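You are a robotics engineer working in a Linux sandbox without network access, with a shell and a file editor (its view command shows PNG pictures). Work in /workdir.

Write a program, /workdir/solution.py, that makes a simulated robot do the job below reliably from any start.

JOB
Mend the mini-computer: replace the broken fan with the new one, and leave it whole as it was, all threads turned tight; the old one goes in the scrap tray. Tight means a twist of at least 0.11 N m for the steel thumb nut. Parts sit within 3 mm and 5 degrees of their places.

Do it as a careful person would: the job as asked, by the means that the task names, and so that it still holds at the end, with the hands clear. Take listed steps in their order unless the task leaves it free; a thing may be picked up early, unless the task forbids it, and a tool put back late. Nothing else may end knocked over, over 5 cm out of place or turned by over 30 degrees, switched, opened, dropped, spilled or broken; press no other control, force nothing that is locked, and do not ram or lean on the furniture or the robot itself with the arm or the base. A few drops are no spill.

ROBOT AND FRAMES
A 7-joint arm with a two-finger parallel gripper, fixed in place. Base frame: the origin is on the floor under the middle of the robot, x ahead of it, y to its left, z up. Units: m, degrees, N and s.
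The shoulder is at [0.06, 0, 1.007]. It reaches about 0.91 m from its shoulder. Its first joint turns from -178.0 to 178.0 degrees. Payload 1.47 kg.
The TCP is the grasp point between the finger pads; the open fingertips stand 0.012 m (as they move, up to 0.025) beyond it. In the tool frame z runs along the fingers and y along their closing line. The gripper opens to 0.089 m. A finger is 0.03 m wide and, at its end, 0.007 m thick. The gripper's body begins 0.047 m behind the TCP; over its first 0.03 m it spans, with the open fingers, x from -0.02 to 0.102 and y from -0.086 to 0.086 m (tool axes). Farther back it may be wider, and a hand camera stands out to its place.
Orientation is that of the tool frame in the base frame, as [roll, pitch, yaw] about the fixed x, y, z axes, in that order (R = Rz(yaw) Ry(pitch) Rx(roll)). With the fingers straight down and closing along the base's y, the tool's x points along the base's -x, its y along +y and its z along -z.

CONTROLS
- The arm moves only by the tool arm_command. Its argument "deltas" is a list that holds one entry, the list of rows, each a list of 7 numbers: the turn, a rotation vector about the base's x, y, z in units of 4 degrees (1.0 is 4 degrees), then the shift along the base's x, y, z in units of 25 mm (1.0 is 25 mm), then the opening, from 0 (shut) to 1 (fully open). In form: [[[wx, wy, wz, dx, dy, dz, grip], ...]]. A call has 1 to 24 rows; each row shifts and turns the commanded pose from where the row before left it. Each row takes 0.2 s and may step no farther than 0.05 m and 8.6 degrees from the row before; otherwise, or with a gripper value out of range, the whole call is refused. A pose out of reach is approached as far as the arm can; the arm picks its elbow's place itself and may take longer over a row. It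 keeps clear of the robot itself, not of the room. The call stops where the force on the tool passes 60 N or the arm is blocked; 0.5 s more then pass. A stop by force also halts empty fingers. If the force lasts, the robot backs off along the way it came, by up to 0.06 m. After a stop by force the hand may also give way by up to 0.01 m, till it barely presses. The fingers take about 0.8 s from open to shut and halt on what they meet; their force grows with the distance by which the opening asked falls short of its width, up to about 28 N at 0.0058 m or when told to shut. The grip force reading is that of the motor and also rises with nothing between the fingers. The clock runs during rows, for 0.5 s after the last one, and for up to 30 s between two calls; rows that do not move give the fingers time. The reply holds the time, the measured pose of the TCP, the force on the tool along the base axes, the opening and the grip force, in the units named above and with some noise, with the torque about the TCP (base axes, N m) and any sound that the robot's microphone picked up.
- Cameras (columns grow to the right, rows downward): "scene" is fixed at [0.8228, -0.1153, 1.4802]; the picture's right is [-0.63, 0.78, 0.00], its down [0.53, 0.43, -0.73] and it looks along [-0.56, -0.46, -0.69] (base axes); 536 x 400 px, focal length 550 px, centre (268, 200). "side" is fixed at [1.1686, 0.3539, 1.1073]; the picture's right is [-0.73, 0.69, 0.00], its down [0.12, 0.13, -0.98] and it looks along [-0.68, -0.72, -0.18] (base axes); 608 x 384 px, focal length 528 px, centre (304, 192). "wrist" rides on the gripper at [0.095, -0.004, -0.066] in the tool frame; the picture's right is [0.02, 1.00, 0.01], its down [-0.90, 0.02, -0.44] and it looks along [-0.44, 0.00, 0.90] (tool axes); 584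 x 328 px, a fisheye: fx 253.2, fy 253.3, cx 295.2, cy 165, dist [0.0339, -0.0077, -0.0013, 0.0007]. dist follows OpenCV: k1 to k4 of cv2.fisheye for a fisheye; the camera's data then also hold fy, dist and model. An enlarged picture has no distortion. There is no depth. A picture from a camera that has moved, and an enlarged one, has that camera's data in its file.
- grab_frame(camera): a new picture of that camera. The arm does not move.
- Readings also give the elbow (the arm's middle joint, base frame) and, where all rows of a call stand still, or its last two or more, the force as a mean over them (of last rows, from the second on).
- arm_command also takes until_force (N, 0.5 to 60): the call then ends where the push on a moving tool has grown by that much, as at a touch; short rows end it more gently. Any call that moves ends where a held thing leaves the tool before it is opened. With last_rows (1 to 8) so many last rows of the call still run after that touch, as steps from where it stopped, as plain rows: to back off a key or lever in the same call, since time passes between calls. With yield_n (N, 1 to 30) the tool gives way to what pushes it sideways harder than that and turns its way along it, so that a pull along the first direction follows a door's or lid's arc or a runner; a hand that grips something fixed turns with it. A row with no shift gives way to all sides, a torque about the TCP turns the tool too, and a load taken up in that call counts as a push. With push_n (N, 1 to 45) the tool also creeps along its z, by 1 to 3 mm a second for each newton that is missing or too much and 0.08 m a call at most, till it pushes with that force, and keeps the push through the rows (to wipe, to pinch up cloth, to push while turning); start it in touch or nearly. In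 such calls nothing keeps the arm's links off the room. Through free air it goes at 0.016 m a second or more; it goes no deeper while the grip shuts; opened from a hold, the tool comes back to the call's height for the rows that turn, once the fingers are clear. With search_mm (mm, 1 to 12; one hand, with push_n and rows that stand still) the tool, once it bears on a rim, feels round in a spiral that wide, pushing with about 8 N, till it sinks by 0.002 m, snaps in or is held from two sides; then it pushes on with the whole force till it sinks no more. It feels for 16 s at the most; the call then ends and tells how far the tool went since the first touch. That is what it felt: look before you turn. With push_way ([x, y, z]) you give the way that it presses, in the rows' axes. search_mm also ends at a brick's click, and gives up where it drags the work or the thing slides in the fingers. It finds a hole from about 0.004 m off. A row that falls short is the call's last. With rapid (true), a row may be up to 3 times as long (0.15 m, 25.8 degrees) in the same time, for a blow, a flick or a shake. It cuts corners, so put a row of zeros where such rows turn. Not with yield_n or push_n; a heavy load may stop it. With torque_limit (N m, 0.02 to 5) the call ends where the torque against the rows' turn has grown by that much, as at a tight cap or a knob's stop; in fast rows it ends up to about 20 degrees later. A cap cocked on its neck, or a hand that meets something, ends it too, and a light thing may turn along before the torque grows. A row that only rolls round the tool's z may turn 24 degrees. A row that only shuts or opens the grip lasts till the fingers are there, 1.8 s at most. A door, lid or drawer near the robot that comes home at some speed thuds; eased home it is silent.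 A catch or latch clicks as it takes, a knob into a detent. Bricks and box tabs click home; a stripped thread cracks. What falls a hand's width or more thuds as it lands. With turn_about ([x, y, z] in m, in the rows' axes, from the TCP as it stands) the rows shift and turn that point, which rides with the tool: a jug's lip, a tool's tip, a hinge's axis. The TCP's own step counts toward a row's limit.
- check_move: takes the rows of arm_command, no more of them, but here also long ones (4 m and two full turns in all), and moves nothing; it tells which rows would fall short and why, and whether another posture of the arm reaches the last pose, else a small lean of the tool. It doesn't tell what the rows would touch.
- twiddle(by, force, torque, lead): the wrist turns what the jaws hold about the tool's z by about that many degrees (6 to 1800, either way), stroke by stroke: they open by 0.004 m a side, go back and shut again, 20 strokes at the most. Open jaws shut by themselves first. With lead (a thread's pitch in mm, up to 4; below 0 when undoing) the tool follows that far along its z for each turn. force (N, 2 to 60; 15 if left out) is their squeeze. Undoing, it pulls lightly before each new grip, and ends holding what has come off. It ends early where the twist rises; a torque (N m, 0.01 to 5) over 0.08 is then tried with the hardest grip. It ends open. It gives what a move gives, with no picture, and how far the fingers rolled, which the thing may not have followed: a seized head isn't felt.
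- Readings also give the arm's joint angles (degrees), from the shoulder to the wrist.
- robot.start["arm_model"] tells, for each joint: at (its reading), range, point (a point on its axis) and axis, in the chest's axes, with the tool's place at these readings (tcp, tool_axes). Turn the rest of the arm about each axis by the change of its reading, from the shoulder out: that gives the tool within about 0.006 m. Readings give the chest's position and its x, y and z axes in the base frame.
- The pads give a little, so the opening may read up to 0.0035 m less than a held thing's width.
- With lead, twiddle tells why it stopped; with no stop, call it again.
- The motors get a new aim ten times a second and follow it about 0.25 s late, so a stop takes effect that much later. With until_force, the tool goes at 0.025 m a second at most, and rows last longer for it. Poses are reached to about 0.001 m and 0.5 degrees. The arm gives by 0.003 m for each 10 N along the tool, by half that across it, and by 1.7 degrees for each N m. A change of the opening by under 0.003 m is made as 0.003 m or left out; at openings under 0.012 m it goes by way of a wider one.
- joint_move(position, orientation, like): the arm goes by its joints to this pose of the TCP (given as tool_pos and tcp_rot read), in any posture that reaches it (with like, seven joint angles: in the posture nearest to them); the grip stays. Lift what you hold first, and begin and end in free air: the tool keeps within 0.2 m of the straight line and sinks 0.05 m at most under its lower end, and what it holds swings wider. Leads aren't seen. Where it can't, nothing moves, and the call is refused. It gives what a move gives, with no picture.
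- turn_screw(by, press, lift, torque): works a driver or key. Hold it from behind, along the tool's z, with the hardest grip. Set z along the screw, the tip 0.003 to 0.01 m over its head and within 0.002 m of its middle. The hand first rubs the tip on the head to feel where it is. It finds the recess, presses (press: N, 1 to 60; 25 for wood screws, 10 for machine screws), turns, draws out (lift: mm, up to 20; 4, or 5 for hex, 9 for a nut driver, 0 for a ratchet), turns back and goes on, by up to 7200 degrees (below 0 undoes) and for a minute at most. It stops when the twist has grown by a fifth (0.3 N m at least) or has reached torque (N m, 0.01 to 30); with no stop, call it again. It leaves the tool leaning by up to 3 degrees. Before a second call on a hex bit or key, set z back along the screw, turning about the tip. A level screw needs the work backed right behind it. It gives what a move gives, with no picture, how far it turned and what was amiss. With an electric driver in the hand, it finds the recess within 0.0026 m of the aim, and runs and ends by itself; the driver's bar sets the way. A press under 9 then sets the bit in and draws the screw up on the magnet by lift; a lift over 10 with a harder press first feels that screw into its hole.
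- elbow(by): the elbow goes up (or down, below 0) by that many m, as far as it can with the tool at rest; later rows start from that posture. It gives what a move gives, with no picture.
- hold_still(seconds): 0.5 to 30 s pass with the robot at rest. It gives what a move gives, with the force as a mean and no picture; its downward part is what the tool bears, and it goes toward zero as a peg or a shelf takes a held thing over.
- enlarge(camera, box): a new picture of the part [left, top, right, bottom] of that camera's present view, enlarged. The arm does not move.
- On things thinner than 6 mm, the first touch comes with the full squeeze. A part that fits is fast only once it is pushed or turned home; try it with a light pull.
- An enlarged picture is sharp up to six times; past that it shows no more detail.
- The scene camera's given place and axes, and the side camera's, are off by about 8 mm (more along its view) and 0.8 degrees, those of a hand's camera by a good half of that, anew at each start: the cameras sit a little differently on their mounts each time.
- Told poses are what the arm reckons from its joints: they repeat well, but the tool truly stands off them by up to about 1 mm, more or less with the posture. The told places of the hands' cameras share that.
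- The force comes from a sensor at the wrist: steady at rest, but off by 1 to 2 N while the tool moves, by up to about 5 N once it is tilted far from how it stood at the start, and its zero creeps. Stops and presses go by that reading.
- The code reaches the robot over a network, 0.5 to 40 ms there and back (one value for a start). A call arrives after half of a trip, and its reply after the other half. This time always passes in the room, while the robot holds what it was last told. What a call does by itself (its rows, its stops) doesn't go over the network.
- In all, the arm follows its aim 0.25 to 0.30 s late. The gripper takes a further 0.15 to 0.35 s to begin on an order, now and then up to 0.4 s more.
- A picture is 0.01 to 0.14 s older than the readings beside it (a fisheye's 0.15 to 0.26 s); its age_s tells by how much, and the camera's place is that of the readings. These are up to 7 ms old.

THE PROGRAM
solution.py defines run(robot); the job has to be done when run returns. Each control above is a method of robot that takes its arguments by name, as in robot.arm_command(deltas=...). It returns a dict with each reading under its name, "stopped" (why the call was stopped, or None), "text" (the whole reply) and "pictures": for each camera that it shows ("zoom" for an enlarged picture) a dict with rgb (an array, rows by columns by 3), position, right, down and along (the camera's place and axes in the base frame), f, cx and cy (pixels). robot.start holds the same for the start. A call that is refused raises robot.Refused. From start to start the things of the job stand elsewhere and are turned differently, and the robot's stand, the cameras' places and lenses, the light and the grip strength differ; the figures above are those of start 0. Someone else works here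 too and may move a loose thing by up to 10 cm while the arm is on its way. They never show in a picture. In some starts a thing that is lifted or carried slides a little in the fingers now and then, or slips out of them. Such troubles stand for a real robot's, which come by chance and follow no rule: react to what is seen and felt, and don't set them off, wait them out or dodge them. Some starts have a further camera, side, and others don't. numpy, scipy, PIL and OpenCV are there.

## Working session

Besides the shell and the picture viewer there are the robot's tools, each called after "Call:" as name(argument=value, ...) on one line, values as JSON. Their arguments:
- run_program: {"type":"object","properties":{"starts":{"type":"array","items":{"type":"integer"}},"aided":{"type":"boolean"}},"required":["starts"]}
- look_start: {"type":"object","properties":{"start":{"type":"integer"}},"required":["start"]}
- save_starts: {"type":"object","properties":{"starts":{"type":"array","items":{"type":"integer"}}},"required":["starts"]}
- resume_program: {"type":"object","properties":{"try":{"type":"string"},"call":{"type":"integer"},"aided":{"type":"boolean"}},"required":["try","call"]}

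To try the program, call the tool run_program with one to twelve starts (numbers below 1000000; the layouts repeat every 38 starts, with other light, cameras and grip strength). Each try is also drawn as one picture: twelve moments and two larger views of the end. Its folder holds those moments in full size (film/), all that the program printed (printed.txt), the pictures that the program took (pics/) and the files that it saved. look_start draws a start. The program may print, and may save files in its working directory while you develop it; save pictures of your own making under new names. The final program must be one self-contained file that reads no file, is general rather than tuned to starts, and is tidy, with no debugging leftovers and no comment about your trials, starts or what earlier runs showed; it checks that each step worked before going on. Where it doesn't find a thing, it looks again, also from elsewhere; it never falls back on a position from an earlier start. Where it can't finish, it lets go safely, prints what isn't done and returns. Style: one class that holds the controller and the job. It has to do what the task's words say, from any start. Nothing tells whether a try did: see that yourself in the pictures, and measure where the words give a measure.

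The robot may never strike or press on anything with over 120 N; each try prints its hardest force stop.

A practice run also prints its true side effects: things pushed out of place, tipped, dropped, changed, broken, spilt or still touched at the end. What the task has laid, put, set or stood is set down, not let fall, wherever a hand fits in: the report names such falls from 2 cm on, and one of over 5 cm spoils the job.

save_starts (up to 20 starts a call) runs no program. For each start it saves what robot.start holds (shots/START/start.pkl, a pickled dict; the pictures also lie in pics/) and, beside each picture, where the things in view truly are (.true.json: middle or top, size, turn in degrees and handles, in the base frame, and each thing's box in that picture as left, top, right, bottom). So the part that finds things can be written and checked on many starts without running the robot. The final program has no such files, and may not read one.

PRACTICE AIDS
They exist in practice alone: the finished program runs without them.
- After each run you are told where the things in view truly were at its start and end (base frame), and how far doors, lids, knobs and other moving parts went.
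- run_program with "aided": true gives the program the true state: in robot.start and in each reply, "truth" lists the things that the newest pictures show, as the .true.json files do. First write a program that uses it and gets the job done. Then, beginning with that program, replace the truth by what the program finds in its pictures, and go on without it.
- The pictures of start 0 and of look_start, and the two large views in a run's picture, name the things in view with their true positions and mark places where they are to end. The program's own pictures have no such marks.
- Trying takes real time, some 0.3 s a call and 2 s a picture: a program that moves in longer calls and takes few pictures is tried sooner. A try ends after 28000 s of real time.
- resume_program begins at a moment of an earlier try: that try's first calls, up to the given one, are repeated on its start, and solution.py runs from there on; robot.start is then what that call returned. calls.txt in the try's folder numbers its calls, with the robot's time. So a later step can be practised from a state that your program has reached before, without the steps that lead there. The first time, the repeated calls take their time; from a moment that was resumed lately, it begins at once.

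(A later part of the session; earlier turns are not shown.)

```bash
cd /workdir; cat > /tmp/a.py <<'E'
import pickle, json, glob, numpy as np, cv2
s=pickle.load(open('shots/0/start.pkl','rb'))
for k,v in s.items():
    if k!='pictures': print(k,v)
print({k:(v if k!='rgb' else v.shape) for k,v in s['pictures']['wrist'].items()})
for i in range(38):
    s=pickle.load(open(f'shots/{i}/start.pkl','rb'))
    print('==',i,s['tool_pos'],s['tcp_rot'],list(s['pictures']), s['pictures']['scene']['position'],s['pictures']['scene']['f'])
    t=json.load(open(f'shots/{i}/pics/000_scene.true.json'))
    for x in t['things']:
        print('  ',x['name'],x.get('centre',x.get('top')),x['size'],x['yaw'],x.get('tilt'),x.get('foot_top_z'))
E
python3 /tmp/a.py
```

```text
stopped None
text t: 0.0
tool_pos: [0.3109, -0.2048, 0.9707]
tcp_rot: [180.0, 0.0, 180.0]
contact_force: [0.0, 0.1, 0.2]
torque: [-0.01, 0.0, 0.0]
grip_width: 0.0888
finger_force: 0.1
joint angles: [-45.3, -29.1, 5.4, 143.4, 2.9, 65.6, 138.2]
elbow: [-0.0041, 0.0719, 1.2879]
chest position: [0.0001, -0.0, 1.007]
chest axes: [[1.0, -0.0002, 0.0], [0.0002, 1.0, 0.0], [0.0, 0.0, 1.0]]
t 0.0
tool_pos [0.3109, -0.2048, 0.9707]
tcp_rot [180.0, 0.0, 180.0]
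contact_force [0.0, 0.1, 0.2]
torque [-0.01, 0.0, 0.0]
grip_width 0.0888
finger_force 0.1
joint angles [-45.3, -29.1, 5.4, 143.4, 2.9, 65.6, 138.2]
elbow [-0.0041, 0.0719, 1.2879]
chest position [0.0001, -0.0, 1.007]
chest axes [[1.0, -0.0002, 0.0], [0.0002, 1.0, 0.0], [0.0, 0.0, 1.0]]
arm_model {'at': [-45.3, -29.07, 5.36, 143.41, 2.87, 65.58, 138.21], 'range': [[-175.0, 175.0], [-116.0, 118.0], [-175.0, 175.0], [-3.0, 181.0], [-175.0, 175.0], [-95.0, 178.0], [-175.0, 175.0]], 'point': [[0.06, 0.0, 0.0], [0.06, 0.0, 0.0], [-0.0401, 0.1012, 0.2561], [-0.0045, 0.0722, 0.2815], [0.2544, -0.1541, 0.2103], [0.2544, -0.1541, 0.2103], [0.3111, -0.2048, 0.1133]], 'axis': [[0.0, 0.0, 1.0], [0.7108, 0.7033, 0.0], [-0.3417, 0.3454, 0.874], [0.6503, 0.7583, -0.0454], [0.6788, -0.6069, -0.4135], [0.6665, 0.7455, 0.0001], [0.0001, 0.0001, -1.0]], 'slides': [False, False, False, False, False, False, False], 'tcp': [0.3111, -0.2048, -0.0365], 'tool_axes': [[-1.0, 0.0001, -0.0001], [0.0001, 1.0, 0.0001], [0.0001, 0.0001, -1.0]]}
{'position': array([ 0.217 , -0.2107,  1.0383]), 'right': array([-0.0212,  0.9997, -0.008 ]), 'down': array([0.8962, 0.0226, 0.443 ]), 'along': array([ 0.4431,  0.0022, -0.8964]), 'f': 253.2, 'cx': 295.2, 'cy': 165.0, 'fy': 253.3, 'dist': array([ 0.0339, -0.0077, -0.0013,  0.0007]), 'model': 'fisheye', 'age_s': 0.173, 'rgb': (328, 584, 3)}
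== 0 [0.3109, -0.2048, 0.9707] [180.0, 0.0, 180.0] ['scene', 'wrist', 'side'] [ 0.8228 -0.1153  1.4802] 549.5
   new fan [0.436, -0.435, 0.732] [0.054, 0.054, 0.014] 69.0 0 [0.725, 0.739]
   vented cover [0.358, -0.54, 0.79] [0.161, 0.134, 0.023] 162.0 0 [0.778, 0.801]
   steel thumb nut [0.438, -0.51, 0.791] [0.015, 0.015, 0.018] -126.0 0 [0.782, 0.8]
   steel thumb nut [0.279, -0.57, 0.79] [0.015, 0.015, 0.018] 162.0 0 [0.781, 0.799]
   scrap [0.145, -0.576, 0.728] [0.113, 0.113] 162.0 None None
   mini computer [0.358, -0.54, 0.755] [0.161, 0.134, 0.061] 162.0 0 [0.725, 0.786]
== 1 [0.2601, -0.3501, 1.0736] [179.9, 0.1, -179.9] ['scene', 'wrist', 'side'] [1.0744 0.079  1.6706] 549.5
   new fan [0.226, -0.413, 0.755] [0.062, 0.062, 0.017] -122.0 0 [0.747, 0.763]
   vented cover [0.482, -0.473, 0.822] [0.187, 0.156, 0.027] 178.0 0 [0.809, 0.836]
   steel thumb nut [0.561, -0.415, 0.823] [0.018, 0.018, 0.021] 178.0 0 [0.812, 0.833]
   steel thumb nut [0.402, -0.531, 0.823] [0.018, 0.018, 0.021] 178.0 0 [0.812, 0.833]
   scrap [0.247, -0.541, 0.751] [0.126, 0.126] -163.0 None None
   scrap tray [0.247, -0.541, 0.76] [0.133, 0.133, 0.027] -163.0 0 [0.747, 0.774]
   mini computer [0.482, -0.473, 0.782] [0.187, 0.156, 0.071] 178.0 0 [0.747, 0.818]
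   white plug [0.009, -0.492, 0.753] [0.023, 0.012, 0.05] -32.0 90 [0.747, 0.759]
   black plug [-0.036, -0.343, 0.753] [0.013, 0.013, 0.051] -83.0 90 [0.747, 0.76]
== 2 [0.3328, -0.4106, 1.0084] [180.0, 0.0, -180.0] ['scene', 'wrist', 'side'] [-0.3179 -0.2497  1.3344] 549.5
   new fan [0.226, -0.457, 0.691] [0.056, 0.056, 0.016] 45.0 0 [0.683, 0.699]
   vented cover [0.372, -0.593, 0.753] [0.169, 0.14, 0.025] 179.0 0 [0.741, 0.766]
   steel thumb nut [0.443, -0.539, 0.754] [0.016, 0.016, 0.02] 179.0 0 [0.744, 0.764]
   steel thumb nut [0.302, -0.647, 0.754] [0.016, 0.016, 0.02] 179.0 0 [0.744, 0.764]
   scrap [0.188, -0.602, 0.687] [0.119, 0.119] -97.0 None None
   mini computer [0.372, -0.593, 0.716] [0.169, 0.14, 0.066] 179.0 0 [0.683, 0.749]
   scrap tray [0.188, -0.602, 0.696] [0.125, 0.125, 0.026] -97.0 0 [0.683, 0.709]
== 3 [0.4623, -0.2676, 1.0078] [180.0, 0.0, -179.9] ['scene', 'wrist', 'side'] [ 0.9024 -0.4513  1.4061] 549.5
   new fan [0.163, -0.367, 0.686] [0.059, 0.059, 0.013] -69.0 0 [0.679, 0.692]
   vented cover [0.33, -0.533, 0.74] [0.178, 0.148, 0.021] 169.0 0 [0.729, 0.751]
   steel thumb nut [0.413, -0.489, 0.741] [0.017, 0.017, 0.017] 68.0 0 [0.732, 0.749]
   steel thumb nut [0.248, -0.577, 0.741] [0.017, 0.017, 0.017] 84.0 0 [0.732, 0.749]
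   scrap [0.123, -0.492, 0.683] [0.116, 0.116] 161.0 None None
   mini computer [0.33, -0.533, 0.708] [0.178, 0.148, 0.057] 169.0 0 [0.679, 0.736]
== 4 [0.1293, -0.3704, 1.0506] [179.9, 0.0, 180.0] ['scene', 'wrist', 'side'] [ 0.7447 -0.2286  1.5706] 495.6
   new fan [0.17, -0.416, 0.744] [0.055, 0.055, 0.013] -31.0 0 [0.737, 0.751]
   vented cover [0.318, -0.571, 0.797] [0.165, 0.138, 0.021] -177.0 0 [0.787, 0.808]
   steel thumb nut [0.383, -0.513, 0.798] [0.016, 0.016, 0.017] -177.0 0 [0.789, 0.806]
   steel thumb nut [0.253, -0.629, 0.799] [0.016, 0.016, 0.017] 21.0 0 [0.79, 0.807]
   scrap [0.128, -0.607, 0.741] [0.115, 0.115] 125.0 None None
   scrap tray [0.128, -0.607, 0.75] [0.121, 0.121, 0.025] 125.0 0 [0.737, 0.762]
   mini computer [0.318, -0.571, 0.766] [0.165, 0.138, 0.057] -177.0 0 [0.737, 0.794]
   black plug [-0.148, -0.425, 0.743] [0.011, 0.011, 0.046] -86.0 90 [0.737, 0.748]
   white plug [-0.106, -0.529, 0.742] [0.019, 0.01, 0.046] -34.0 90 [0.737, 0.747]
== 5 [0.1691, -0.3994, 0.9715] [180.0, 0.0, 180.0] ['scene', 'wrist', 'side'] [ 0.8036 -0.3762  1.4222] 541.8
   new fan [0.17, -0.387, 0.705] [0.052, 0.052, 0.015] 138.0 0 [0.697, 0.712]
   vented cover [0.254, -0.532, 0.765] [0.157, 0.131, 0.024] 169.0 0 [0.753, 0.777]
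   steel thumb nut [0.327, -0.493, 0.766] [0.015, 0.015, 0.019] 169.0 0 [0.756, 0.775]
   steel thumb nut [0.18, -0.57, 0.766] [0.015, 0.015, 0.019] 169.0 0 [0.756, 0.775]
   scrap [0.013, -0.479, 0.701] [0.11, 0.11] -86.0 None None
   mini computer [0.254, -0.532, 0.729] [0.157, 0.131, 0.064] 169.0 0 [0.697, 0.761]
   scrap tray [0.013, -0.479, 0.709] [0.116, 0.116, 0.022] -86.0 0 [0.697, 0.72]
   leaflet [0.246, -0.764, 0.821] [0.392, 0.18, 0.248] 173.0 0 [0.697, 0.945]
== 6 [0.4918, -0.2072, 0.9483] [179.9, 0.0, 180.0] ['scene', 'wrist', 'side'] [-0.1928 -0.2365  1.5161] 549.5
   new fan [0.1, -0.44, 0.694] [0.059, 0.059, 0.013] 44.0 0 [0.687, 0.7]
   vented cover [0.258, -0.544, 0.746] [0.178, 0.148, 0.021] -174.0 0 [0.736, 0.756]
   steel thumb nut [0.324, -0.478, 0.746] [0.017, 0.017, 0.016] -174.0 0 [0.738, 0.754]
   steel thumb nut [0.191, -0.609, 0.747] [0.017, 0.017, 0.016] 57.0 0 [0.739, 0.755]
   scrap [0.075, -0.625, 0.691] [0.109, 0.109] 102.0 None None
== 7 [0.1327, -0.4342, 0.9674] [-180.0, 0.0, -180.0] ['scene', 'wrist', 'side'] [ 0.8261 -0.1439  1.4832] 528.9
   new fan [0.545, -0.432, 0.68] [0.058, 0.058, 0.014] -45.0 0 [0.672, 0.687]
   vented cover [0.451, -0.55, 0.737] [0.174, 0.145, 0.023] 167.0 0 [0.726, 0.749]
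   steel thumb nut [0.533, -0.511, 0.738] [0.016, 0.016, 0.018] 167.0 0 [0.729, 0.747]
   steel thumb nut [0.368, -0.59, 0.738] [0.016, 0.016, 0.018] 167.0 0 [0.729, 0.747]
   scrap [0.267, -0.567, 0.676] [0.119, 0.119] 172.0 None None
   black plug [-0.015, -0.386, 0.678] [0.01, 0.01, 0.045] -93.0 90 [0.672, 0.683]
   scrap tray [0.267, -0.567, 0.684] [0.125, 0.125, 0.024] 172.0 0 [0.672, 0.697]
   white plug [-0.073, -0.444, 0.677] [0.018, 0.01, 0.044] -98.0 90 [0.672, 0.682]
   mini computer [0.451, -0.55, 0.703] [0.174, 0.145, 0.061] 167.0 0 [0.672, 0.734]
== 8 [0.4063, -0.1721, 1.1208] [180.0, -0.1, -180.0] ['scene', 'wrist', 'side'] [-0.3725 -0.2274  1.5332] 498.5
   new fan [0.065, -0.358, 0.788] [0.063, 0.063, 0.016] -106.0 0 [0.78, 0.796]
   vented cover [0.317, -0.501, 0.852] [0.188, 0.157, 0.026] -170.0 0 [0.84, 0.865]
   steel thumb nut [0.383, -0.428, 0.853] [0.018, 0.018, 0.02] -170.0 0 [0.843, 0.863]
   steel thumb nut [0.251, -0.575, 0.853] [0.018, 0.018, 0.02] -170.0 0 [0.843, 0.863]
   scrap [0.128, -0.547, 0.785] [0.134, 0.134] -87.0 None None
== 9 [0.4108, -0.29, 1.0672] [180.0, -0.1, 180.0] ['scene', 'wrist', 'side'] [1.1304 0.1763 1.411 ] 487.8
   new fan [0.446, -0.233, 0.783] [0.06, 0.06, 0.015] -25.0 0 [0.776, 0.791]
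   vented cover [0.613, -0.257, 0.842] [0.18, 0.15, 0.023] -125.0 0 [0.831, 0.854]
   steel thumb nut [0.608, -0.162, 0.843] [0.017, 0.017, 0.018] -125.0 0 [0.833, 0.852]
   steel thumb nut [0.618, -0.351, 0.843] [0.017, 0.017, 0.018] -125.0 0 [0.833, 0.852]
   scrap [0.428, -0.492, 0.78] [0.12, 0.12] -158.0 None None
   mini computer [0.613, -0.257, 0.807] [0.18, 0.15, 0.062] -125.0 0 [0.776, 0.838]
   scrap tray [0.428, -0.492, 0.789] [0.126, 0.126, 0.026] -158.0 0 [0.776, 0.802]
== 10 [0.2414, -0.3573, 1.0793] [-180.0, 0.0, 180.0] ['scene', 'wrist', 'side'] [ 0.9928 -0.2174  1.8693] 549.5
   new fan [0.239, -0.613, 0.807] [0.065, 0.065, 0.015] 128.0 0 [0.799, 0.814]
   vented cover [0.41, -0.516, 0.867] [0.195, 0.163, 0.024] 168.0 0 [0.855, 0.879]
   steel thumb nut [0.502, -0.47, 0.868] [0.018, 0.018, 0.019] 168.0 0 [0.858, 0.877]
   steel thumb nut [0.318, -0.562, 0.868] [0.018, 0.018, 0.019] 168.0 0 [0.858, 0.877]
   scrap [0.166, -0.422, 0.804] [0.124, 0.124] 20.0 None None
   scrap tray [0.166, -0.422, 0.812] [0.13, 0.13, 0.026] 20.0 0 [0.799, 0.825]
   mini computer [0.41, -0.516, 0.831] [0.195, 0.163, 0.064] 168.0 0 [0.799, 0.863]
== 11 [0.2342, -0.3167, 1.0461] [179.9, 0.2, 180.0] ['scene', 'wrist', 'side'] [ 0.9624 -0.2946  1.4121] 513.9
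   new fan [0.183, -0.388, 0.706] [0.057, 0.057, 0.014] -26.0 0 [0.699, 0.713]
   vented cover [0.466, -0.465, 0.764] [0.172, 0.144, 0.023] -175.0 0 [0.752, 0.775]
   steel thumb nut [0.532, -0.403, 0.764] [0.016, 0.016, 0.018] -175.0 0 [0.755, 0.773]
   steel thumb nut [0.4, -0.527, 0.764] [0.016, 0.016, 0.018] -175.0 0 [0.755, 0.773]
   scrap [0.276, -0.522, 0.702] [0.111, 0.111] 131.0 None None
   scrap tray [0.276, -0.522, 0.71] [0.117, 0.117, 0.021] 131.0 0 [0.699, 0.72]
   black plug [-0.011, -0.368, 0.704] [0.011, 0.011, 0.046] -83.0 90 [0.699, 0.71]
   mini computer [0.466, -0.465, 0.729] [0.172, 0.144, 0.061] -175.0 0 [0.699, 0.76]
   white plug [-0.019, -0.459, 0.704] [0.019, 0.01, 0.045] -118.0 90 [0.699, 0.709]
== 12 [0.4521, -0.204, 1.0842] [179.9, 0.0, 180.0] ['scene', 'wrist', 'side'] [ 1.0582 -0.1303  1.4592] 474.7
   new fan [0.188, -0.386, 0.808] [0.06, 0.06, 0.016] -4.0 0 [0.8, 0.816]
   vented cover [0.443, -0.503, 0.872] [0.181, 0.151, 0.025] -180.0 0 [0.859, 0.885]
   steel thumb nut [0.517, -0.444, 0.873] [0.017, 0.017, 0.02] -180.0 0 [0.863, 0.883]
   steel thumb nut [0.369, -0.563, 0.873] [0.017, 0.017, 0.02] -180.0 0 [0.863, 0.883]
   scrap [0.154, -0.582, 0.805] [0.122, 0.122] 162.0 None None
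   mini computer [0.443, -0.503, 0.834] [0.181, 0.151, 0.068] -180.0 0 [0.8, 0.868]
== 13 [0.3125, -0.3428, 1.0394] [180.0, 0.0, -180.0] ['scene', 'wrist', 'side'] [ 0.841  -0.2827  1.3365] 549.5
   new fan [0.179, -0.667, 0.694] [0.054, 0.054, 0.016] 165.0 0 [0.686, 0.702]
   vented cover [0.321, -0.549, 0.757] [0.162, 0.135, 0.025] 164.0 0 [0.745, 0.77]
   steel thumb nut [0.4, -0.517, 0.758] [0.015, 0.015, 0.02] 164.0 0 [0.748, 0.768]
   steel thumb nut [0.243, -0.581, 0.758] [0.015, 0.015, 0.02] 164.0 0 [0.748, 0.768]
   scrap [0.117, -0.536, 0.69] [0.109, 0.109] -4.0 None None
   mini computer [0.321, -0.549, 0.72] [0.162, 0.135, 0.067] 164.0 0 [0.686, 0.753]
   scrap tray [0.117, -0.536, 0.698] [0.114, 0.114, 0.024] -4.0 0 [0.686, 0.711]
== 14 [0.0222, -0.4152, 1.1006] [180.0, 0.0, 180.0] ['scene', 'wrist', 'side'] [ 0.7807 -0.072   1.4214] 487.3
   new fan [-0.005, -0.445, 0.761] [0.054, 0.054, 0.014] 29.0 0 [0.754, 0.768]
   vented cover [0.339, -0.5, 0.819] [0.161, 0.134, 0.023] -177.0 0 [0.808, 0.831]
   steel thumb nut [0.402, -0.444, 0.82] [0.015, 0.015, 0.018] -177.0 0 [0.811, 0.829]
   steel thumb nut [0.275, -0.556, 0.82] [0.015, 0.015, 0.018] -177.0 0 [0.811, 0.829]
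   scrap [0.127, -0.585, 0.758] [0.119, 0.119] -177.0 None None
   black plug [-0.134, -0.402, 0.76] [0.012, 0.012, 0.044] -84.0 90 [0.754, 0.766]
   scrap tray [0.127, -0.585, 0.765] [0.125, 0.125, 0.023] -177.0 0 [0.754, 0.777]
   white plug [-0.153, -0.524, 0.76] [0.021, 0.011, 0.043] -68.0 90 [0.754, 0.765]
== 15 [0.4611, -0.0393, 1.0084] [180.0, 0.0, -180.0] ['scene', 'wrist', 'side'] [0.5754 0.4127 1.4838] 515.9
   new fan [0.241, -0.264, 0.766] [0.053, 0.053, 0.014] -124.0 0 [0.76, 0.773]
   vented cover [0.547, -0.124, 0.821] [0.16, 0.133, 0.022] -155.0 0 [0.81, 0.832]
   steel thumb nut [0.585, -0.049, 0.822] [0.015, 0.015, 0.017] 143.0 0 [0.813, 0.83]
   steel thumb nut [0.51, -0.199, 0.822] [0.015, 0.015, 0.017] 137.0 0 [0.813, 0.83]
   scrap [0.386, -0.266, 0.763] [0.122, 0.122] 25.0 None None
   mini computer [0.547, -0.124, 0.788] [0.16, 0.133, 0.058] -155.0 0 [0.76, 0.817]
   scrap tray [0.386, -0.266, 0.771] [0.128, 0.128, 0.023] 25.0 0 [0.76, 0.783]
   leaflet [0.671, -0.34, 0.887] [0.402, 0.184, 0.254] -136.0 0 [0.76, 1.013]
== 16 [0.0854, -0.4538, 0.9623] [180.0, 0.0, -179.9] ['scene', 'wrist', 'side'] [ 0.8508 -0.5138  1.4686] 495.2
   new fan [0.388, -0.509, 0.7] [0.053, 0.053, 0.014] 107.0 0 [0.693, 0.707]
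   vented cover [0.4, -0.62, 0.755] [0.158, 0.132, 0.022] -172.0 0 [0.744, 0.766]
   steel thumb nut [0.457, -0.56, 0.756] [0.015, 0.015, 0.017] -172.0 0 [0.747, 0.765]
   steel thumb nut [0.343, -0.681, 0.757] [0.015, 0.015, 0.017] 4.0 0 [0.748, 0.766]
   scrap [0.22, -0.662, 0.697] [0.115, 0.115] -139.0 None None
   black plug [-0.057, -0.465, 0.699] [0.011, 0.011, 0.046] -92.0 90 [0.693, 0.704]
   white plug [-0.084, -0.539, 0.698] [0.02, 0.01, 0.045] -141.0 90 [0.693, 0.703]
   scrap tray [0.22, -0.662, 0.705] [0.121, 0.121, 0.024] -139.0 0 [0.693, 0.717]
   mini computer [0.4, -0.62, 0.722] [0.158, 0.132, 0.059] -172.0 0 [0.693, 0.752]
== 17 [0.3222, -0.2897, 0.9732] [180.0, 0.0, -180.0] ['scene', 'wrist', 'side'] [-0.2228 -0.1083  1.3355] 549.5
   new fan [0.145, -0.733, 0.728] [0.067, 0.067, 0.015] 6.0 0 [0.72, 0.735]
   vented cover [0.337, -0.624, 0.788] [0.201, 0.167, 0.024] 156.0 0 [0.776, 0.8]
   steel thumb nut [0.439, -0.597, 0.789] [0.019, 0.019, 0.019] -84.0 0 [0.78, 0.799]
   steel thumb nut [0.235, -0.651, 0.789] [0.019, 0.019, 0.019] 151.0 0 [0.78, 0.799]
   scrap [0.084, -0.584, 0.724] [0.116, 0.116] -94.0 None None
   mini computer [0.337, -0.624, 0.752] [0.201, 0.167, 0.064] 156.0 0 [0.72, 0.784]
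== 18 [0.3895, -0.3651, 1.0515] [180.0, 0.0, -180.0] ['scene', 'wrist', 'side'] [ 0.789  -0.0326  1.4733] 549.5
   new fan [0.216, -0.362, 0.719] [0.064, 0.064, 0.016] -155.0 0 [0.711, 0.727]
   vented cover [0.452, -0.506, 0.784] [0.191, 0.159, 0.026] 176.0 0 [0.771, 0.797]
   steel thumb nut [0.535, -0.449, 0.785] [0.018, 0.018, 0.021] 176.0 0 [0.775, 0.795]
   steel thumb nut [0.37, -0.563, 0.785] [0.018, 0.018, 0.021] 176.0 0 [0.775, 0.795]
   scrap [0.243, -0.516, 0.715] [0.131, 0.131] 113.0 None None
   mini computer [0.452, -0.506, 0.746] [0.191, 0.159, 0.069] 176.0 0 [0.711, 0.78]
   scrap tray [0.243, -0.516, 0.723] [0.137, 0.137, 0.025] 113.0 0 [0.711, 0.735]
== 19 [0.4713, -0.2044, 0.9998] [179.9, 0.1, 179.9] ['scene', 'wrist', 'side'] [-0.2242 -0.1141  1.44  ] 526.3
   new fan [0.353, -0.334, 0.741] [0.052, 0.052, 0.015] -179.0 0 [0.733, 0.748]
   vented cover [0.384, -0.475, 0.799] [0.157, 0.131, 0.023] 170.0 0 [0.788, 0.811]
   steel thumb nut [0.457, -0.435, 0.8] [0.015, 0.015, 0.018] 170.0 0 [0.79, 0.809]
   steel thumb nut [0.312, -0.514, 0.8] [0.015, 0.015, 0.018] -35.0 0 [0.791, 0.809]
   scrap [0.217, -0.576, 0.737] [0.112, 0.112] 10.0 None None
   mini computer [0.384, -0.475, 0.764] [0.157, 0.131, 0.062] 170.0 0 [0.733, 0.795]
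== 20 [0.4498, -0.0017, 1.0457] [-179.9, 0.0, -180.0] ['scene', 'wrist', 'side'] [0.7335 0.195  1.4279] 549.5
   new fan [0.436, -0.314, 0.725] [0.059, 0.059, 0.014] -113.0 0 [0.719, 0.732]
   vented cover [0.475, -0.455, 0.782] [0.177, 0.148, 0.022] 166.0 0 [0.771, 0.793]
   steel thumb nut [0.56, -0.416, 0.782] [0.017, 0.017, 0.018] -91.0 0 [0.774, 0.791]
   steel thumb nut [0.391, -0.494, 0.782] [0.017, 0.017, 0.018] 166.0 0 [0.773, 0.791]
   scrap [0.282, -0.357, 0.722] [0.108, 0.108] 108.0 None None
== 21 [0.0797, -0.3634, 1.0225] [-180.0, 0.0, -180.0] ['scene', 'wrist', 'side'] [ 0.7431 -0.1074  1.4754] 549.2
   new fan [0.259, -0.351, 0.731] [0.058, 0.058, 0.015] -69.0 0 [0.723, 0.738]
   vented cover [0.403, -0.482, 0.792] [0.173, 0.144, 0.024] -161.0 0 [0.78, 0.804]
   steel thumb nut [0.452, -0.405, 0.792] [0.016, 0.016, 0.019] -161.0 0 [0.783, 0.802]
   steel thumb nut [0.354, -0.559, 0.792] [0.016, 0.016, 0.019] -161.0 0 [0.783, 0.802]
   scrap [0.199, -0.53, 0.727] [0.107, 0.107] -2.0 None None
   black plug [-0.099, -0.383, 0.729] [0.012, 0.012, 0.045] -83.0 90 [0.723, 0.735]
   scrap tray [0.199, -0.53, 0.735] [0.113, 0.113, 0.024] -2.0 0 [0.723, 0.747]
   white plug [-0.097, -0.53, 0.729] [0.021, 0.011, 0.045] -41.0 90 [0.723, 0.734]
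   mini computer [0.403, -0.482, 0.756] [0.173, 0.144, 0.064] -161.0 0 [0.723, 0.788]
== 22 [0.1109, -0.3968, 1.0653] [-179.9, -0.1, -179.8] ['scene', 'wrist', 'side'] [ 0.8012 -0.1264  1.4059] 499.6
   new fan [0.126, -0.494, 0.747] [0.056, 0.056, 0.015] -141.0 0 [0.739, 0.754]
   vented cover [0.427, -0.568, 0.807] [0.167, 0.139, 0.024] -177.0 0 [0.795, 0.819]
   steel thumb nut [0.493, -0.51, 0.808] [0.016, 0.016, 0.019] -177.0 0 [0.798, 0.817]
   steel thumb nut [0.361, -0.626, 0.808] [0.016, 0.016, 0.019] -177.0 0 [0.798, 0.817]
   scrap [0.204, -0.618, 0.743] [0.11, 0.11] -179.0 None None
   black plug [-0.03, -0.416, 0.745] [0.011, 0.011, 0.043] -91.0 90 [0.739, 0.75]
   white plug [-0.025, -0.47, 0.744] [0.019, 0.01, 0.042] -67.0 90 [0.739, 0.749]
   scrap tray [0.204, -0.618, 0.751] [0.116, 0.116, 0.024] -179.0 0 [0.739, 0.763]
== 23 [0.3475, -0.3457, 0.8972] [180.0, 0.0, 180.0] ['scene', 'wrist', 'side'] [ 1.112  -0.0403  1.3831] 549.5
   new fan [0.03, -0.439, 0.643] [0.06, 0.06, 0.015] 34.0 0 [0.635, 0.65]
   vented cover [0.279, -0.559, 0.703] [0.181, 0.151, 0.024] -168.0 0 [0.691, 0.715]
   steel thumb nut [0.34, -0.486, 0.703] [0.017, 0.017, 0.019] -168.0 0 [0.694, 0.713]
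   steel thumb nut [0.219, -0.633, 0.704] [0.017, 0.017, 0.019] -37.0 0 [0.695, 0.714]
   scrap [0.044, -0.555, 0.639] [0.111, 0.111] -172.0 None None
   mini computer [0.279, -0.559, 0.667] [0.181, 0.151, 0.064] -168.0 0 [0.635, 0.699]
   scrap tray [0.044, -0.555, 0.648] [0.116, 0.116, 0.025] -172.0 0 [0.635, 0.66]
== 24 [0.1844, -0.4085, 1.0147] [180.0, 0.0, 180.0] ['scene', 'wrist', 'side'] [ 0.9252 -0.0186  1.2989] 549.5
   new fan [0.183, -0.34, 0.699] [0.056, 0.056, 0.015] -160.0 0 [0.691, 0.707]
   vented cover [0.436, -0.47, 0.76] [0.167, 0.139, 0.024] -166.0 0 [0.748, 0.772]
   steel thumb nut [0.489, -0.4, 0.761] [0.016, 0.016, 0.019] -166.0 0 [0.751, 0.77]
   steel thumb nut [0.383, -0.54, 0.761] [0.016, 0.016, 0.019] -166.0 0 [0.751, 0.77]
   scrap [0.21, -0.521, 0.695] [0.11, 0.11] -99.0 None None
   scrap tray [0.21, -0.521, 0.703] [0.116, 0.116, 0.024] -99.0 0 [0.691, 0.715]
   mini computer [0.436, -0.47, 0.724] [0.167, 0.139, 0.065] -166.0 0 [0.691, 0.756]
   black plug [-0.059, -0.345, 0.697] [0.011, 0.011, 0.044] -85.0 90 [0.691, 0.702]
   white plug [-0.084, -0.478, 0.696] [0.019, 0.01, 0.044] -83.0 90 [0.691, 0.702]
   leaflet [0.29, -0.766, 0.816] [0.393, 0.18, 0.249] -177.0 0 [0.691, 0.94]
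== 25 [0.3655, -0.2841, 1.0847] [-180.0, 0.0, -180.0] ['scene', 'wrist', 'side'] [ 0.7933 -0.2006  1.5728] 524.2
   new fan [0.243, -0.412, 0.781] [0.065, 0.065, 0.016] 165.0 0 [0.773, 0.789]
   vented cover [0.387, -0.577, 0.846] [0.195, 0.162, 0.026] 175.0 0 [0.833, 0.859]
   steel thumb nut [0.471, -0.52, 0.847] [0.018, 0.018, 0.02] 175.0 0 [0.836, 0.857]
   steel thumb nut [0.302, -0.635, 0.847] [0.018, 0.018, 0.02] 175.0 0 [0.836, 0.857]
   scrap [0.181, -0.552, 0.777] [0.133, 0.133] -163.0 None None
   mini computer [0.387, -0.577, 0.807] [0.195, 0.162, 0.069] 175.0 0 [0.773, 0.842]
   scrap tray [0.181, -0.552, 0.787] [0.14, 0.14, 0.028] -163.0 0 [0.773, 0.801]
== 26 [0.4212, -0.3294, 1.0503] [-179.9, 0.0, 179.9] ['scene', 'wrist', 'side'] [-0.2836 -0.1941  1.3287] 518.3
   new fan [0.113, -0.482, 0.739] [0.061, 0.061, 0.014] -17.0 0 [0.732, 0.746]
   vented cover [0.391, -0.59, 0.794] [0.184, 0.154, 0.022] 167.0 0 [0.783, 0.805]
   steel thumb nut [0.478, -0.547, 0.795] [0.017, 0.017, 0.017] 167.0 0 [0.786, 0.803]
   steel thumb nut [0.304, -0.632, 0.796] [0.017, 0.017, 0.017] 122.0 0 [0.787, 0.805]
   scrap [0.193, -0.615, 0.735] [0.118, 0.118] 70.0 None None
   mini computer [0.391, -0.59, 0.761] [0.184, 0.154, 0.059] 167.0 0 [0.732, 0.791]
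== 27 [0.4564, -0.2772, 1.0252] [-180.0, 0.1, -179.9] ['scene', 'wrist', 'side'] [ 0.6459 -0.2664  1.5829] 549.5
   new fan [0.099, -0.48, 0.766] [0.063, 0.063, 0.016] -15.0 0 [0.758, 0.774]
   vented cover [0.327, -0.597, 0.829] [0.189, 0.157, 0.025] 165.0 0 [0.816, 0.842]
   steel thumb nut [0.418, -0.558, 0.83] [0.018, 0.018, 0.02] 165.0 0 [0.82, 0.839]
   steel thumb nut [0.236, -0.637, 0.83] [0.018, 0.018, 0.02] 165.0 0 [0.82, 0.839]
   scrap [0.132, -0.635, 0.762] [0.107, 0.107] 98.0 None None
   mini computer [0.327, -0.597, 0.791] [0.189, 0.157, 0.067] 165.0 0 [0.758, 0.825]
== 28 [0.1239, -0.4483, 1.0398] [-180.0, 0.0, -180.0] ['scene', 'wrist', 'side'] [ 0.7971 -0.0696  1.4364] 549.5
   new fan [0.329, -0.456, 0.714] [0.055, 0.055, 0.014] -165.0 0 [0.707, 0.721]
   vented cover [0.482, -0.459, 0.773] [0.164, 0.137, 0.023] 178.0 0 [0.761, 0.784]
   steel thumb nut [0.551, -0.407, 0.774] [0.015, 0.015, 0.018] 52.0 0 [0.764, 0.783]
   steel thumb nut [0.413, -0.51, 0.774] [0.015, 0.015, 0.018] 106.0 0 [0.764, 0.783]
   scrap [0.23, -0.554, 0.711] [0.109, 0.109] -157.0 None None
   white plug [0.058, -0.472, 0.712] [0.019, 0.01, 0.043] -29.0 90 [0.707, 0.717]
   scrap tray [0.23, -0.554, 0.719] [0.114, 0.114, 0.025] -157.0 0 [0.707, 0.732]
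   black plug [0.002, -0.346, 0.712] [0.011, 0.011, 0.044] -85.0 90 [0.707, 0.718]
== 29 [0.0361, -0.5093, 1.0714] [-179.9, -0.1, 179.9] ['scene', 'wrist', 'side'] [ 0.9032 -0.4048  1.374 ] 481.1
   new fan [0.154, -0.439, 0.77] [0.069, 0.069, 0.017] -34.0 0 [0.761, 0.778]
   vented cover [0.296, -0.592, 0.837] [0.207, 0.173, 0.027] 179.0 0 [0.823, 0.85]
   steel thumb nut [0.381, -0.525, 0.837] [0.02, 0.02, 0.021] 179.0 0 [0.827, 0.848]
   steel thumb nut [0.21, -0.66, 0.837] [0.02, 0.02, 0.021] 179.0 0 [0.827, 0.848]
   scrap [0.082, -0.633, 0.766] [0.131, 0.131] -13.0 None None
   scrap tray [0.082, -0.633, 0.775] [0.138, 0.138, 0.028] -13.0 0 [0.761, 0.789]
   mini computer [0.296, -0.592, 0.797] [0.207, 0.173, 0.071] 179.0 0 [0.761, 0.832]
   black plug [-0.231, -0.427, 0.768] [0.014, 0.014, 0.051] -90.0 90 [0.761, 0.775]
   white plug [-0.252, -0.5, 0.768] [0.024, 0.012, 0.051] -57.0 90 [0.761, 0.774]
== 30 [0.2318, -0.3662, 1.1361] [180.0, 0.0, 180.0] ['scene', 'wrist', 'side'] [ 0.4721 -0.3193  1.8269] 549.5
   new fan [0.182, -0.355, 0.795] [0.058, 0.058, 0.014] 163.0 0 [0.788, 0.802]
   vented cover [0.384, -0.557, 0.853] [0.175, 0.146, 0.023] 164.0 0 [0.842, 0.865]
   steel thumb nut [0.468, -0.522, 0.854] [0.016, 0.016, 0.018] 164.0 0 [0.845, 0.863]
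   steel thumb nut [0.299, -0.593, 0.855] [0.016, 0.016, 0.018] -11.0 0 [0.846, 0.864]
   scrap [0.174, -0.534, 0.793] [0.12, 0.12] -74.0 None None
   scrap tray [0.174, -0.534, 0.802] [0.126, 0.126, 0.027] -74.0 0 [0.788, 0.816]
   mini computer [0.384, -0.557, 0.819] [0.175, 0.146, 0.061] 164.0 0 [0.788, 0.849]
== 31 [0.1414, -0.4246, 0.9296] [180.0, 0.0, -180.0] ['scene', 'wrist', 'side'] [ 0.7103 -0.5789  1.4904] 485.0
   new fan [0.293, -0.521, 0.67] [0.057, 0.057, 0.015] 1.0 0 [0.662, 0.677]
   vented cover [0.239, -0.682, 0.73] [0.17, 0.141, 0.024] -166.0 0 [0.718, 0.741]
   steel thumb nut [0.293, -0.611, 0.731] [0.016, 0.016, 0.019] -56.0 0 [0.722, 0.74]
   steel thumb nut [0.186, -0.753, 0.731] [0.016, 0.016, 0.019] -14.0 0 [0.722, 0.741]
   scrap [0.017, -0.67, 0.666] [0.11, 0.11] -140.0 None None
   mini computer [0.239, -0.682, 0.694] [0.17, 0.141, 0.063] -166.0 0 [0.662, 0.726]
   scrap tray [0.017, -0.67, 0.674] [0.116, 0.116, 0.024] -140.0 0 [0.662, 0.686]
   black plug [-0.207, -0.464, 0.668] [0.012, 0.012, 0.045] -94.0 90 [0.662, 0.674]
== 32 [0.3651, 0.1353, 1.094] [180.0, 0.0, -180.0] ['scene', 'wrist', 'side'] [0.6658 0.3583 1.6964] 549.5
   new fan [0.479, -0.048, 0.833] [0.059, 0.059, 0.017] -99.0 0 [0.825, 0.841]
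   vented cover [0.594, -0.156, 0.9] [0.178, 0.148, 0.027] -152.0 0 [0.887, 0.913]
   steel thumb nut [0.631, -0.07, 0.9] [0.017, 0.017, 0.021] -152.0 0 [0.89, 0.911]
   steel thumb nut [0.556, -0.242, 0.9] [0.017, 0.017, 0.021] -152.0 0 [0.89, 0.911]
   scrap [0.33, -0.319, 0.829] [0.114, 0.114] -17.0 None None
== 33 [0.3383, -0.359, 0.9408] [-180.0, 0.0, -180.0] ['scene', 'wrist', 'side'] [ 0.8233 -0.0823  1.3974] 505.0
   new fan [0.168, -0.338, 0.68] [0.058, 0.058, 0.014] 27.0 0 [0.673, 0.687]
   vented cover [0.393, -0.433, 0.737] [0.175, 0.146, 0.023] -172.0 0 [0.726, 0.748]
   steel thumb nut [0.456, -0.366, 0.737] [0.017, 0.017, 0.018] -172.0 0 [0.728, 0.746]
   steel thumb nut [0.329, -0.5, 0.738] [0.017, 0.017, 0.018] -28.0 0 [0.729, 0.747]
   scrap [0.215, -0.493, 0.677] [0.109, 0.109] 150.0 None None
   mini computer [0.393, -0.433, 0.703] [0.175, 0.146, 0.061] -172.0 0 [0.673, 0.733]
   scrap tray [0.215, -0.493, 0.685] [0.115, 0.115, 0.025] 150.0 0 [0.673, 0.698]
   leaflet [0.349, -0.745, 0.801] [0.408, 0.187, 0.257] -179.0 0 [0.673, 0.93]
== 34 [0.2177, -0.3128, 1.0856] [180.0, 0.0, -180.0] ['scene', 'wrist', 'side'] [ 8.3950e-01 -4.0000e-04  1.4984e+00] 534.2
   new fan [0.129, -0.344, 0.749] [0.063, 0.063, 0.014] -151.0 0 [0.742, 0.756]
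   vented cover [0.345, -0.422, 0.807] [0.188, 0.157, 0.023] -178.0 0 [0.795, 0.818]
   steel thumb nut [0.42, -0.358, 0.807] [0.018, 0.018, 0.018] -178.0 0 [0.798, 0.816]
   steel thumb nut [0.27, -0.487, 0.807] [0.018, 0.018, 0.018] -178.0 0 [0.798, 0.816]
   scrap [0.107, -0.496, 0.746] [0.122, 0.122] 167.0 None None
   mini computer [0.345, -0.422, 0.772] [0.188, 0.157, 0.061] -178.0 0 [0.742, 0.803]
   scrap tray [0.107, -0.496, 0.754] [0.128, 0.128, 0.024] 167.0 0 [0.742, 0.766]
== 35 [0.0993, -0.4678, 1.0336] [-180.0, 0.0, 180.0] ['scene', 'wrist', 'side'] [ 0.6526 -0.0787  1.361 ] 549.5
   new fan [0.205, -0.449, 0.705] [0.057, 0.057, 0.013] 151.0 0 [0.699, 0.712]
   vented cover [0.257, -0.595, 0.759] [0.172, 0.143, 0.021] 175.0 0 [0.748, 0.769]
   steel thumb nut [0.332, -0.545, 0.76] [0.016, 0.016, 0.017] 36.0 0 [0.751, 0.768]
   steel thumb nut [0.182, -0.646, 0.759] [0.016, 0.016, 0.017] 175.0 0 [0.751, 0.768]
   scrap [-0.001, -0.614, 0.702] [0.106, 0.106] 158.0 None None
   scrap tray [-0.001, -0.614, 0.71] [0.111, 0.111, 0.022] 158.0 0 [0.699, 0.721]
   mini computer [0.257, -0.595, 0.727] [0.172, 0.143, 0.057] 175.0 0 [0.699, 0.755]
   black plug [-0.169, -0.392, 0.704] [0.012, 0.012, 0.043] -96.0 90 [0.699, 0.71]
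   leaflet [0.133, -0.82, 0.821] [0.386, 0.177, 0.244] 179.0 0 [0.699, 0.943]
   white plug [-0.19, -0.53, 0.704] [0.02, 0.011, 0.043] -153.0 90 [0.699, 0.709]
== 36 [0.0877, -0.4546, 1.1458] [-180.0, 0.0, 180.0] ['scene', 'wrist', 'side'] [ 0.8298 -0.0468  1.4999] 549.5
   new fan [0.345, -0.321, 0.801] [0.065, 0.065, 0.016] 45.0 0 [0.793, 0.809]
   vented cover [0.407, -0.504, 0.864] [0.194, 0.162, 0.025] -174.0 0 [0.852, 0.877]
   steel thumb nut [0.48, -0.433, 0.865] [0.018, 0.018, 0.02] -174.0 0 [0.855, 0.875]
   steel thumb nut [0.334, -0.576, 0.865] [0.018, 0.018, 0.02] -174.0 0 [0.855, 0.875]
   scrap [0.151, -0.463, 0.797] [0.133, 0.133] -86.0 None None
   scrap tray [0.151, -0.463, 0.805] [0.14, 0.14, 0.024] -86.0 0 [0.793, 0.817]
   white plug [-0.126, -0.44, 0.799] [0.023, 0.012, 0.048] -59.0 90 [0.793, 0.805]
   black plug [-0.096, -0.29, 0.8] [0.013, 0.013, 0.048] -95.0 90 [0.793, 0.806]
   leaflet [0.281, -0.734, 0.932] [0.439, 0.201, 0.277] -175.0 0 [0.793, 1.07]
== 37 [0.4265, -0.1787, 1.0121] [180.0, 0.0, -179.9] ['scene', 'wrist', 'side'] [ 0.7754 -0.0535  1.4261] 549.5
   new fan [0.161, -0.533, 0.671] [0.054, 0.054, 0.015] 62.0 0 [0.664, 0.678]
   vented cover [0.502, -0.559, 0.731] [0.163, 0.136, 0.024] -160.0 0 [0.719, 0.742]
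   steel thumb nut [0.546, -0.486, 0.732] [0.015, 0.015, 0.019] 25.0 0 [0.722, 0.741]
   steel thumb nut [0.458, -0.633, 0.732] [0.015, 0.015, 0.019] -140.0 0 [0.723, 0.741]
   scrap [0.316, -0.619, 0.667] [0.119, 0.119] 121.0 None None
```

```bash
cd /workdir; mkdir -p v; cat > /tmp/a.py <<'E'
import cv2, numpy as np
for k in range(0,38,12):
    ims=[cv2.imread(f'shots/{i}/pics/000_scene.png') for i in range(k,min(k+12,38))]
    print([i.shape for i in ims])
    ims=[cv2.putText(cv2.resize(im,(536,400)),str(k+j),(5,25),0,1,(0,255,255),2) for j,im in enumerate(ims)]
    while len(ims)<12: ims.append(ims[0]*0)
    cv2.imwrite(f'v/m{k}.jpg',np.vstack([np.hstack(ims[r*3:r*3+3]) for r in range(4)]))
E
python3 /tmp/a.py
```

```text
[(400, 536, 3), (400, 536, 3), (400, 536, 3), (400, 536, 3), (400, 536, 3), (400, 536, 3), (400, 536, 3), (400, 536, 3), (400, 536, 3), (400, 536, 3), (400, 536, 3), (400, 536, 3)]
[(400, 536, 3), (400, 536, 3), (400, 536, 3), (400, 536, 3), (400, 536, 3), (400, 536, 3), (400, 536, 3), (400, 536, 3), (400, 536, 3), (400, 536, 3), (400, 536, 3), (400, 536, 3)]
[(400, 536, 3), (400, 536, 3), (400, 536, 3), (400, 536, 3), (400, 536, 3), (400, 536, 3), (400, 536, 3), (400, 536, 3), (400, 536, 3), (400, 536, 3), (400, 536, 3), (400, 536, 3)]
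[(400, 536, 3), (400, 536, 3)]
```

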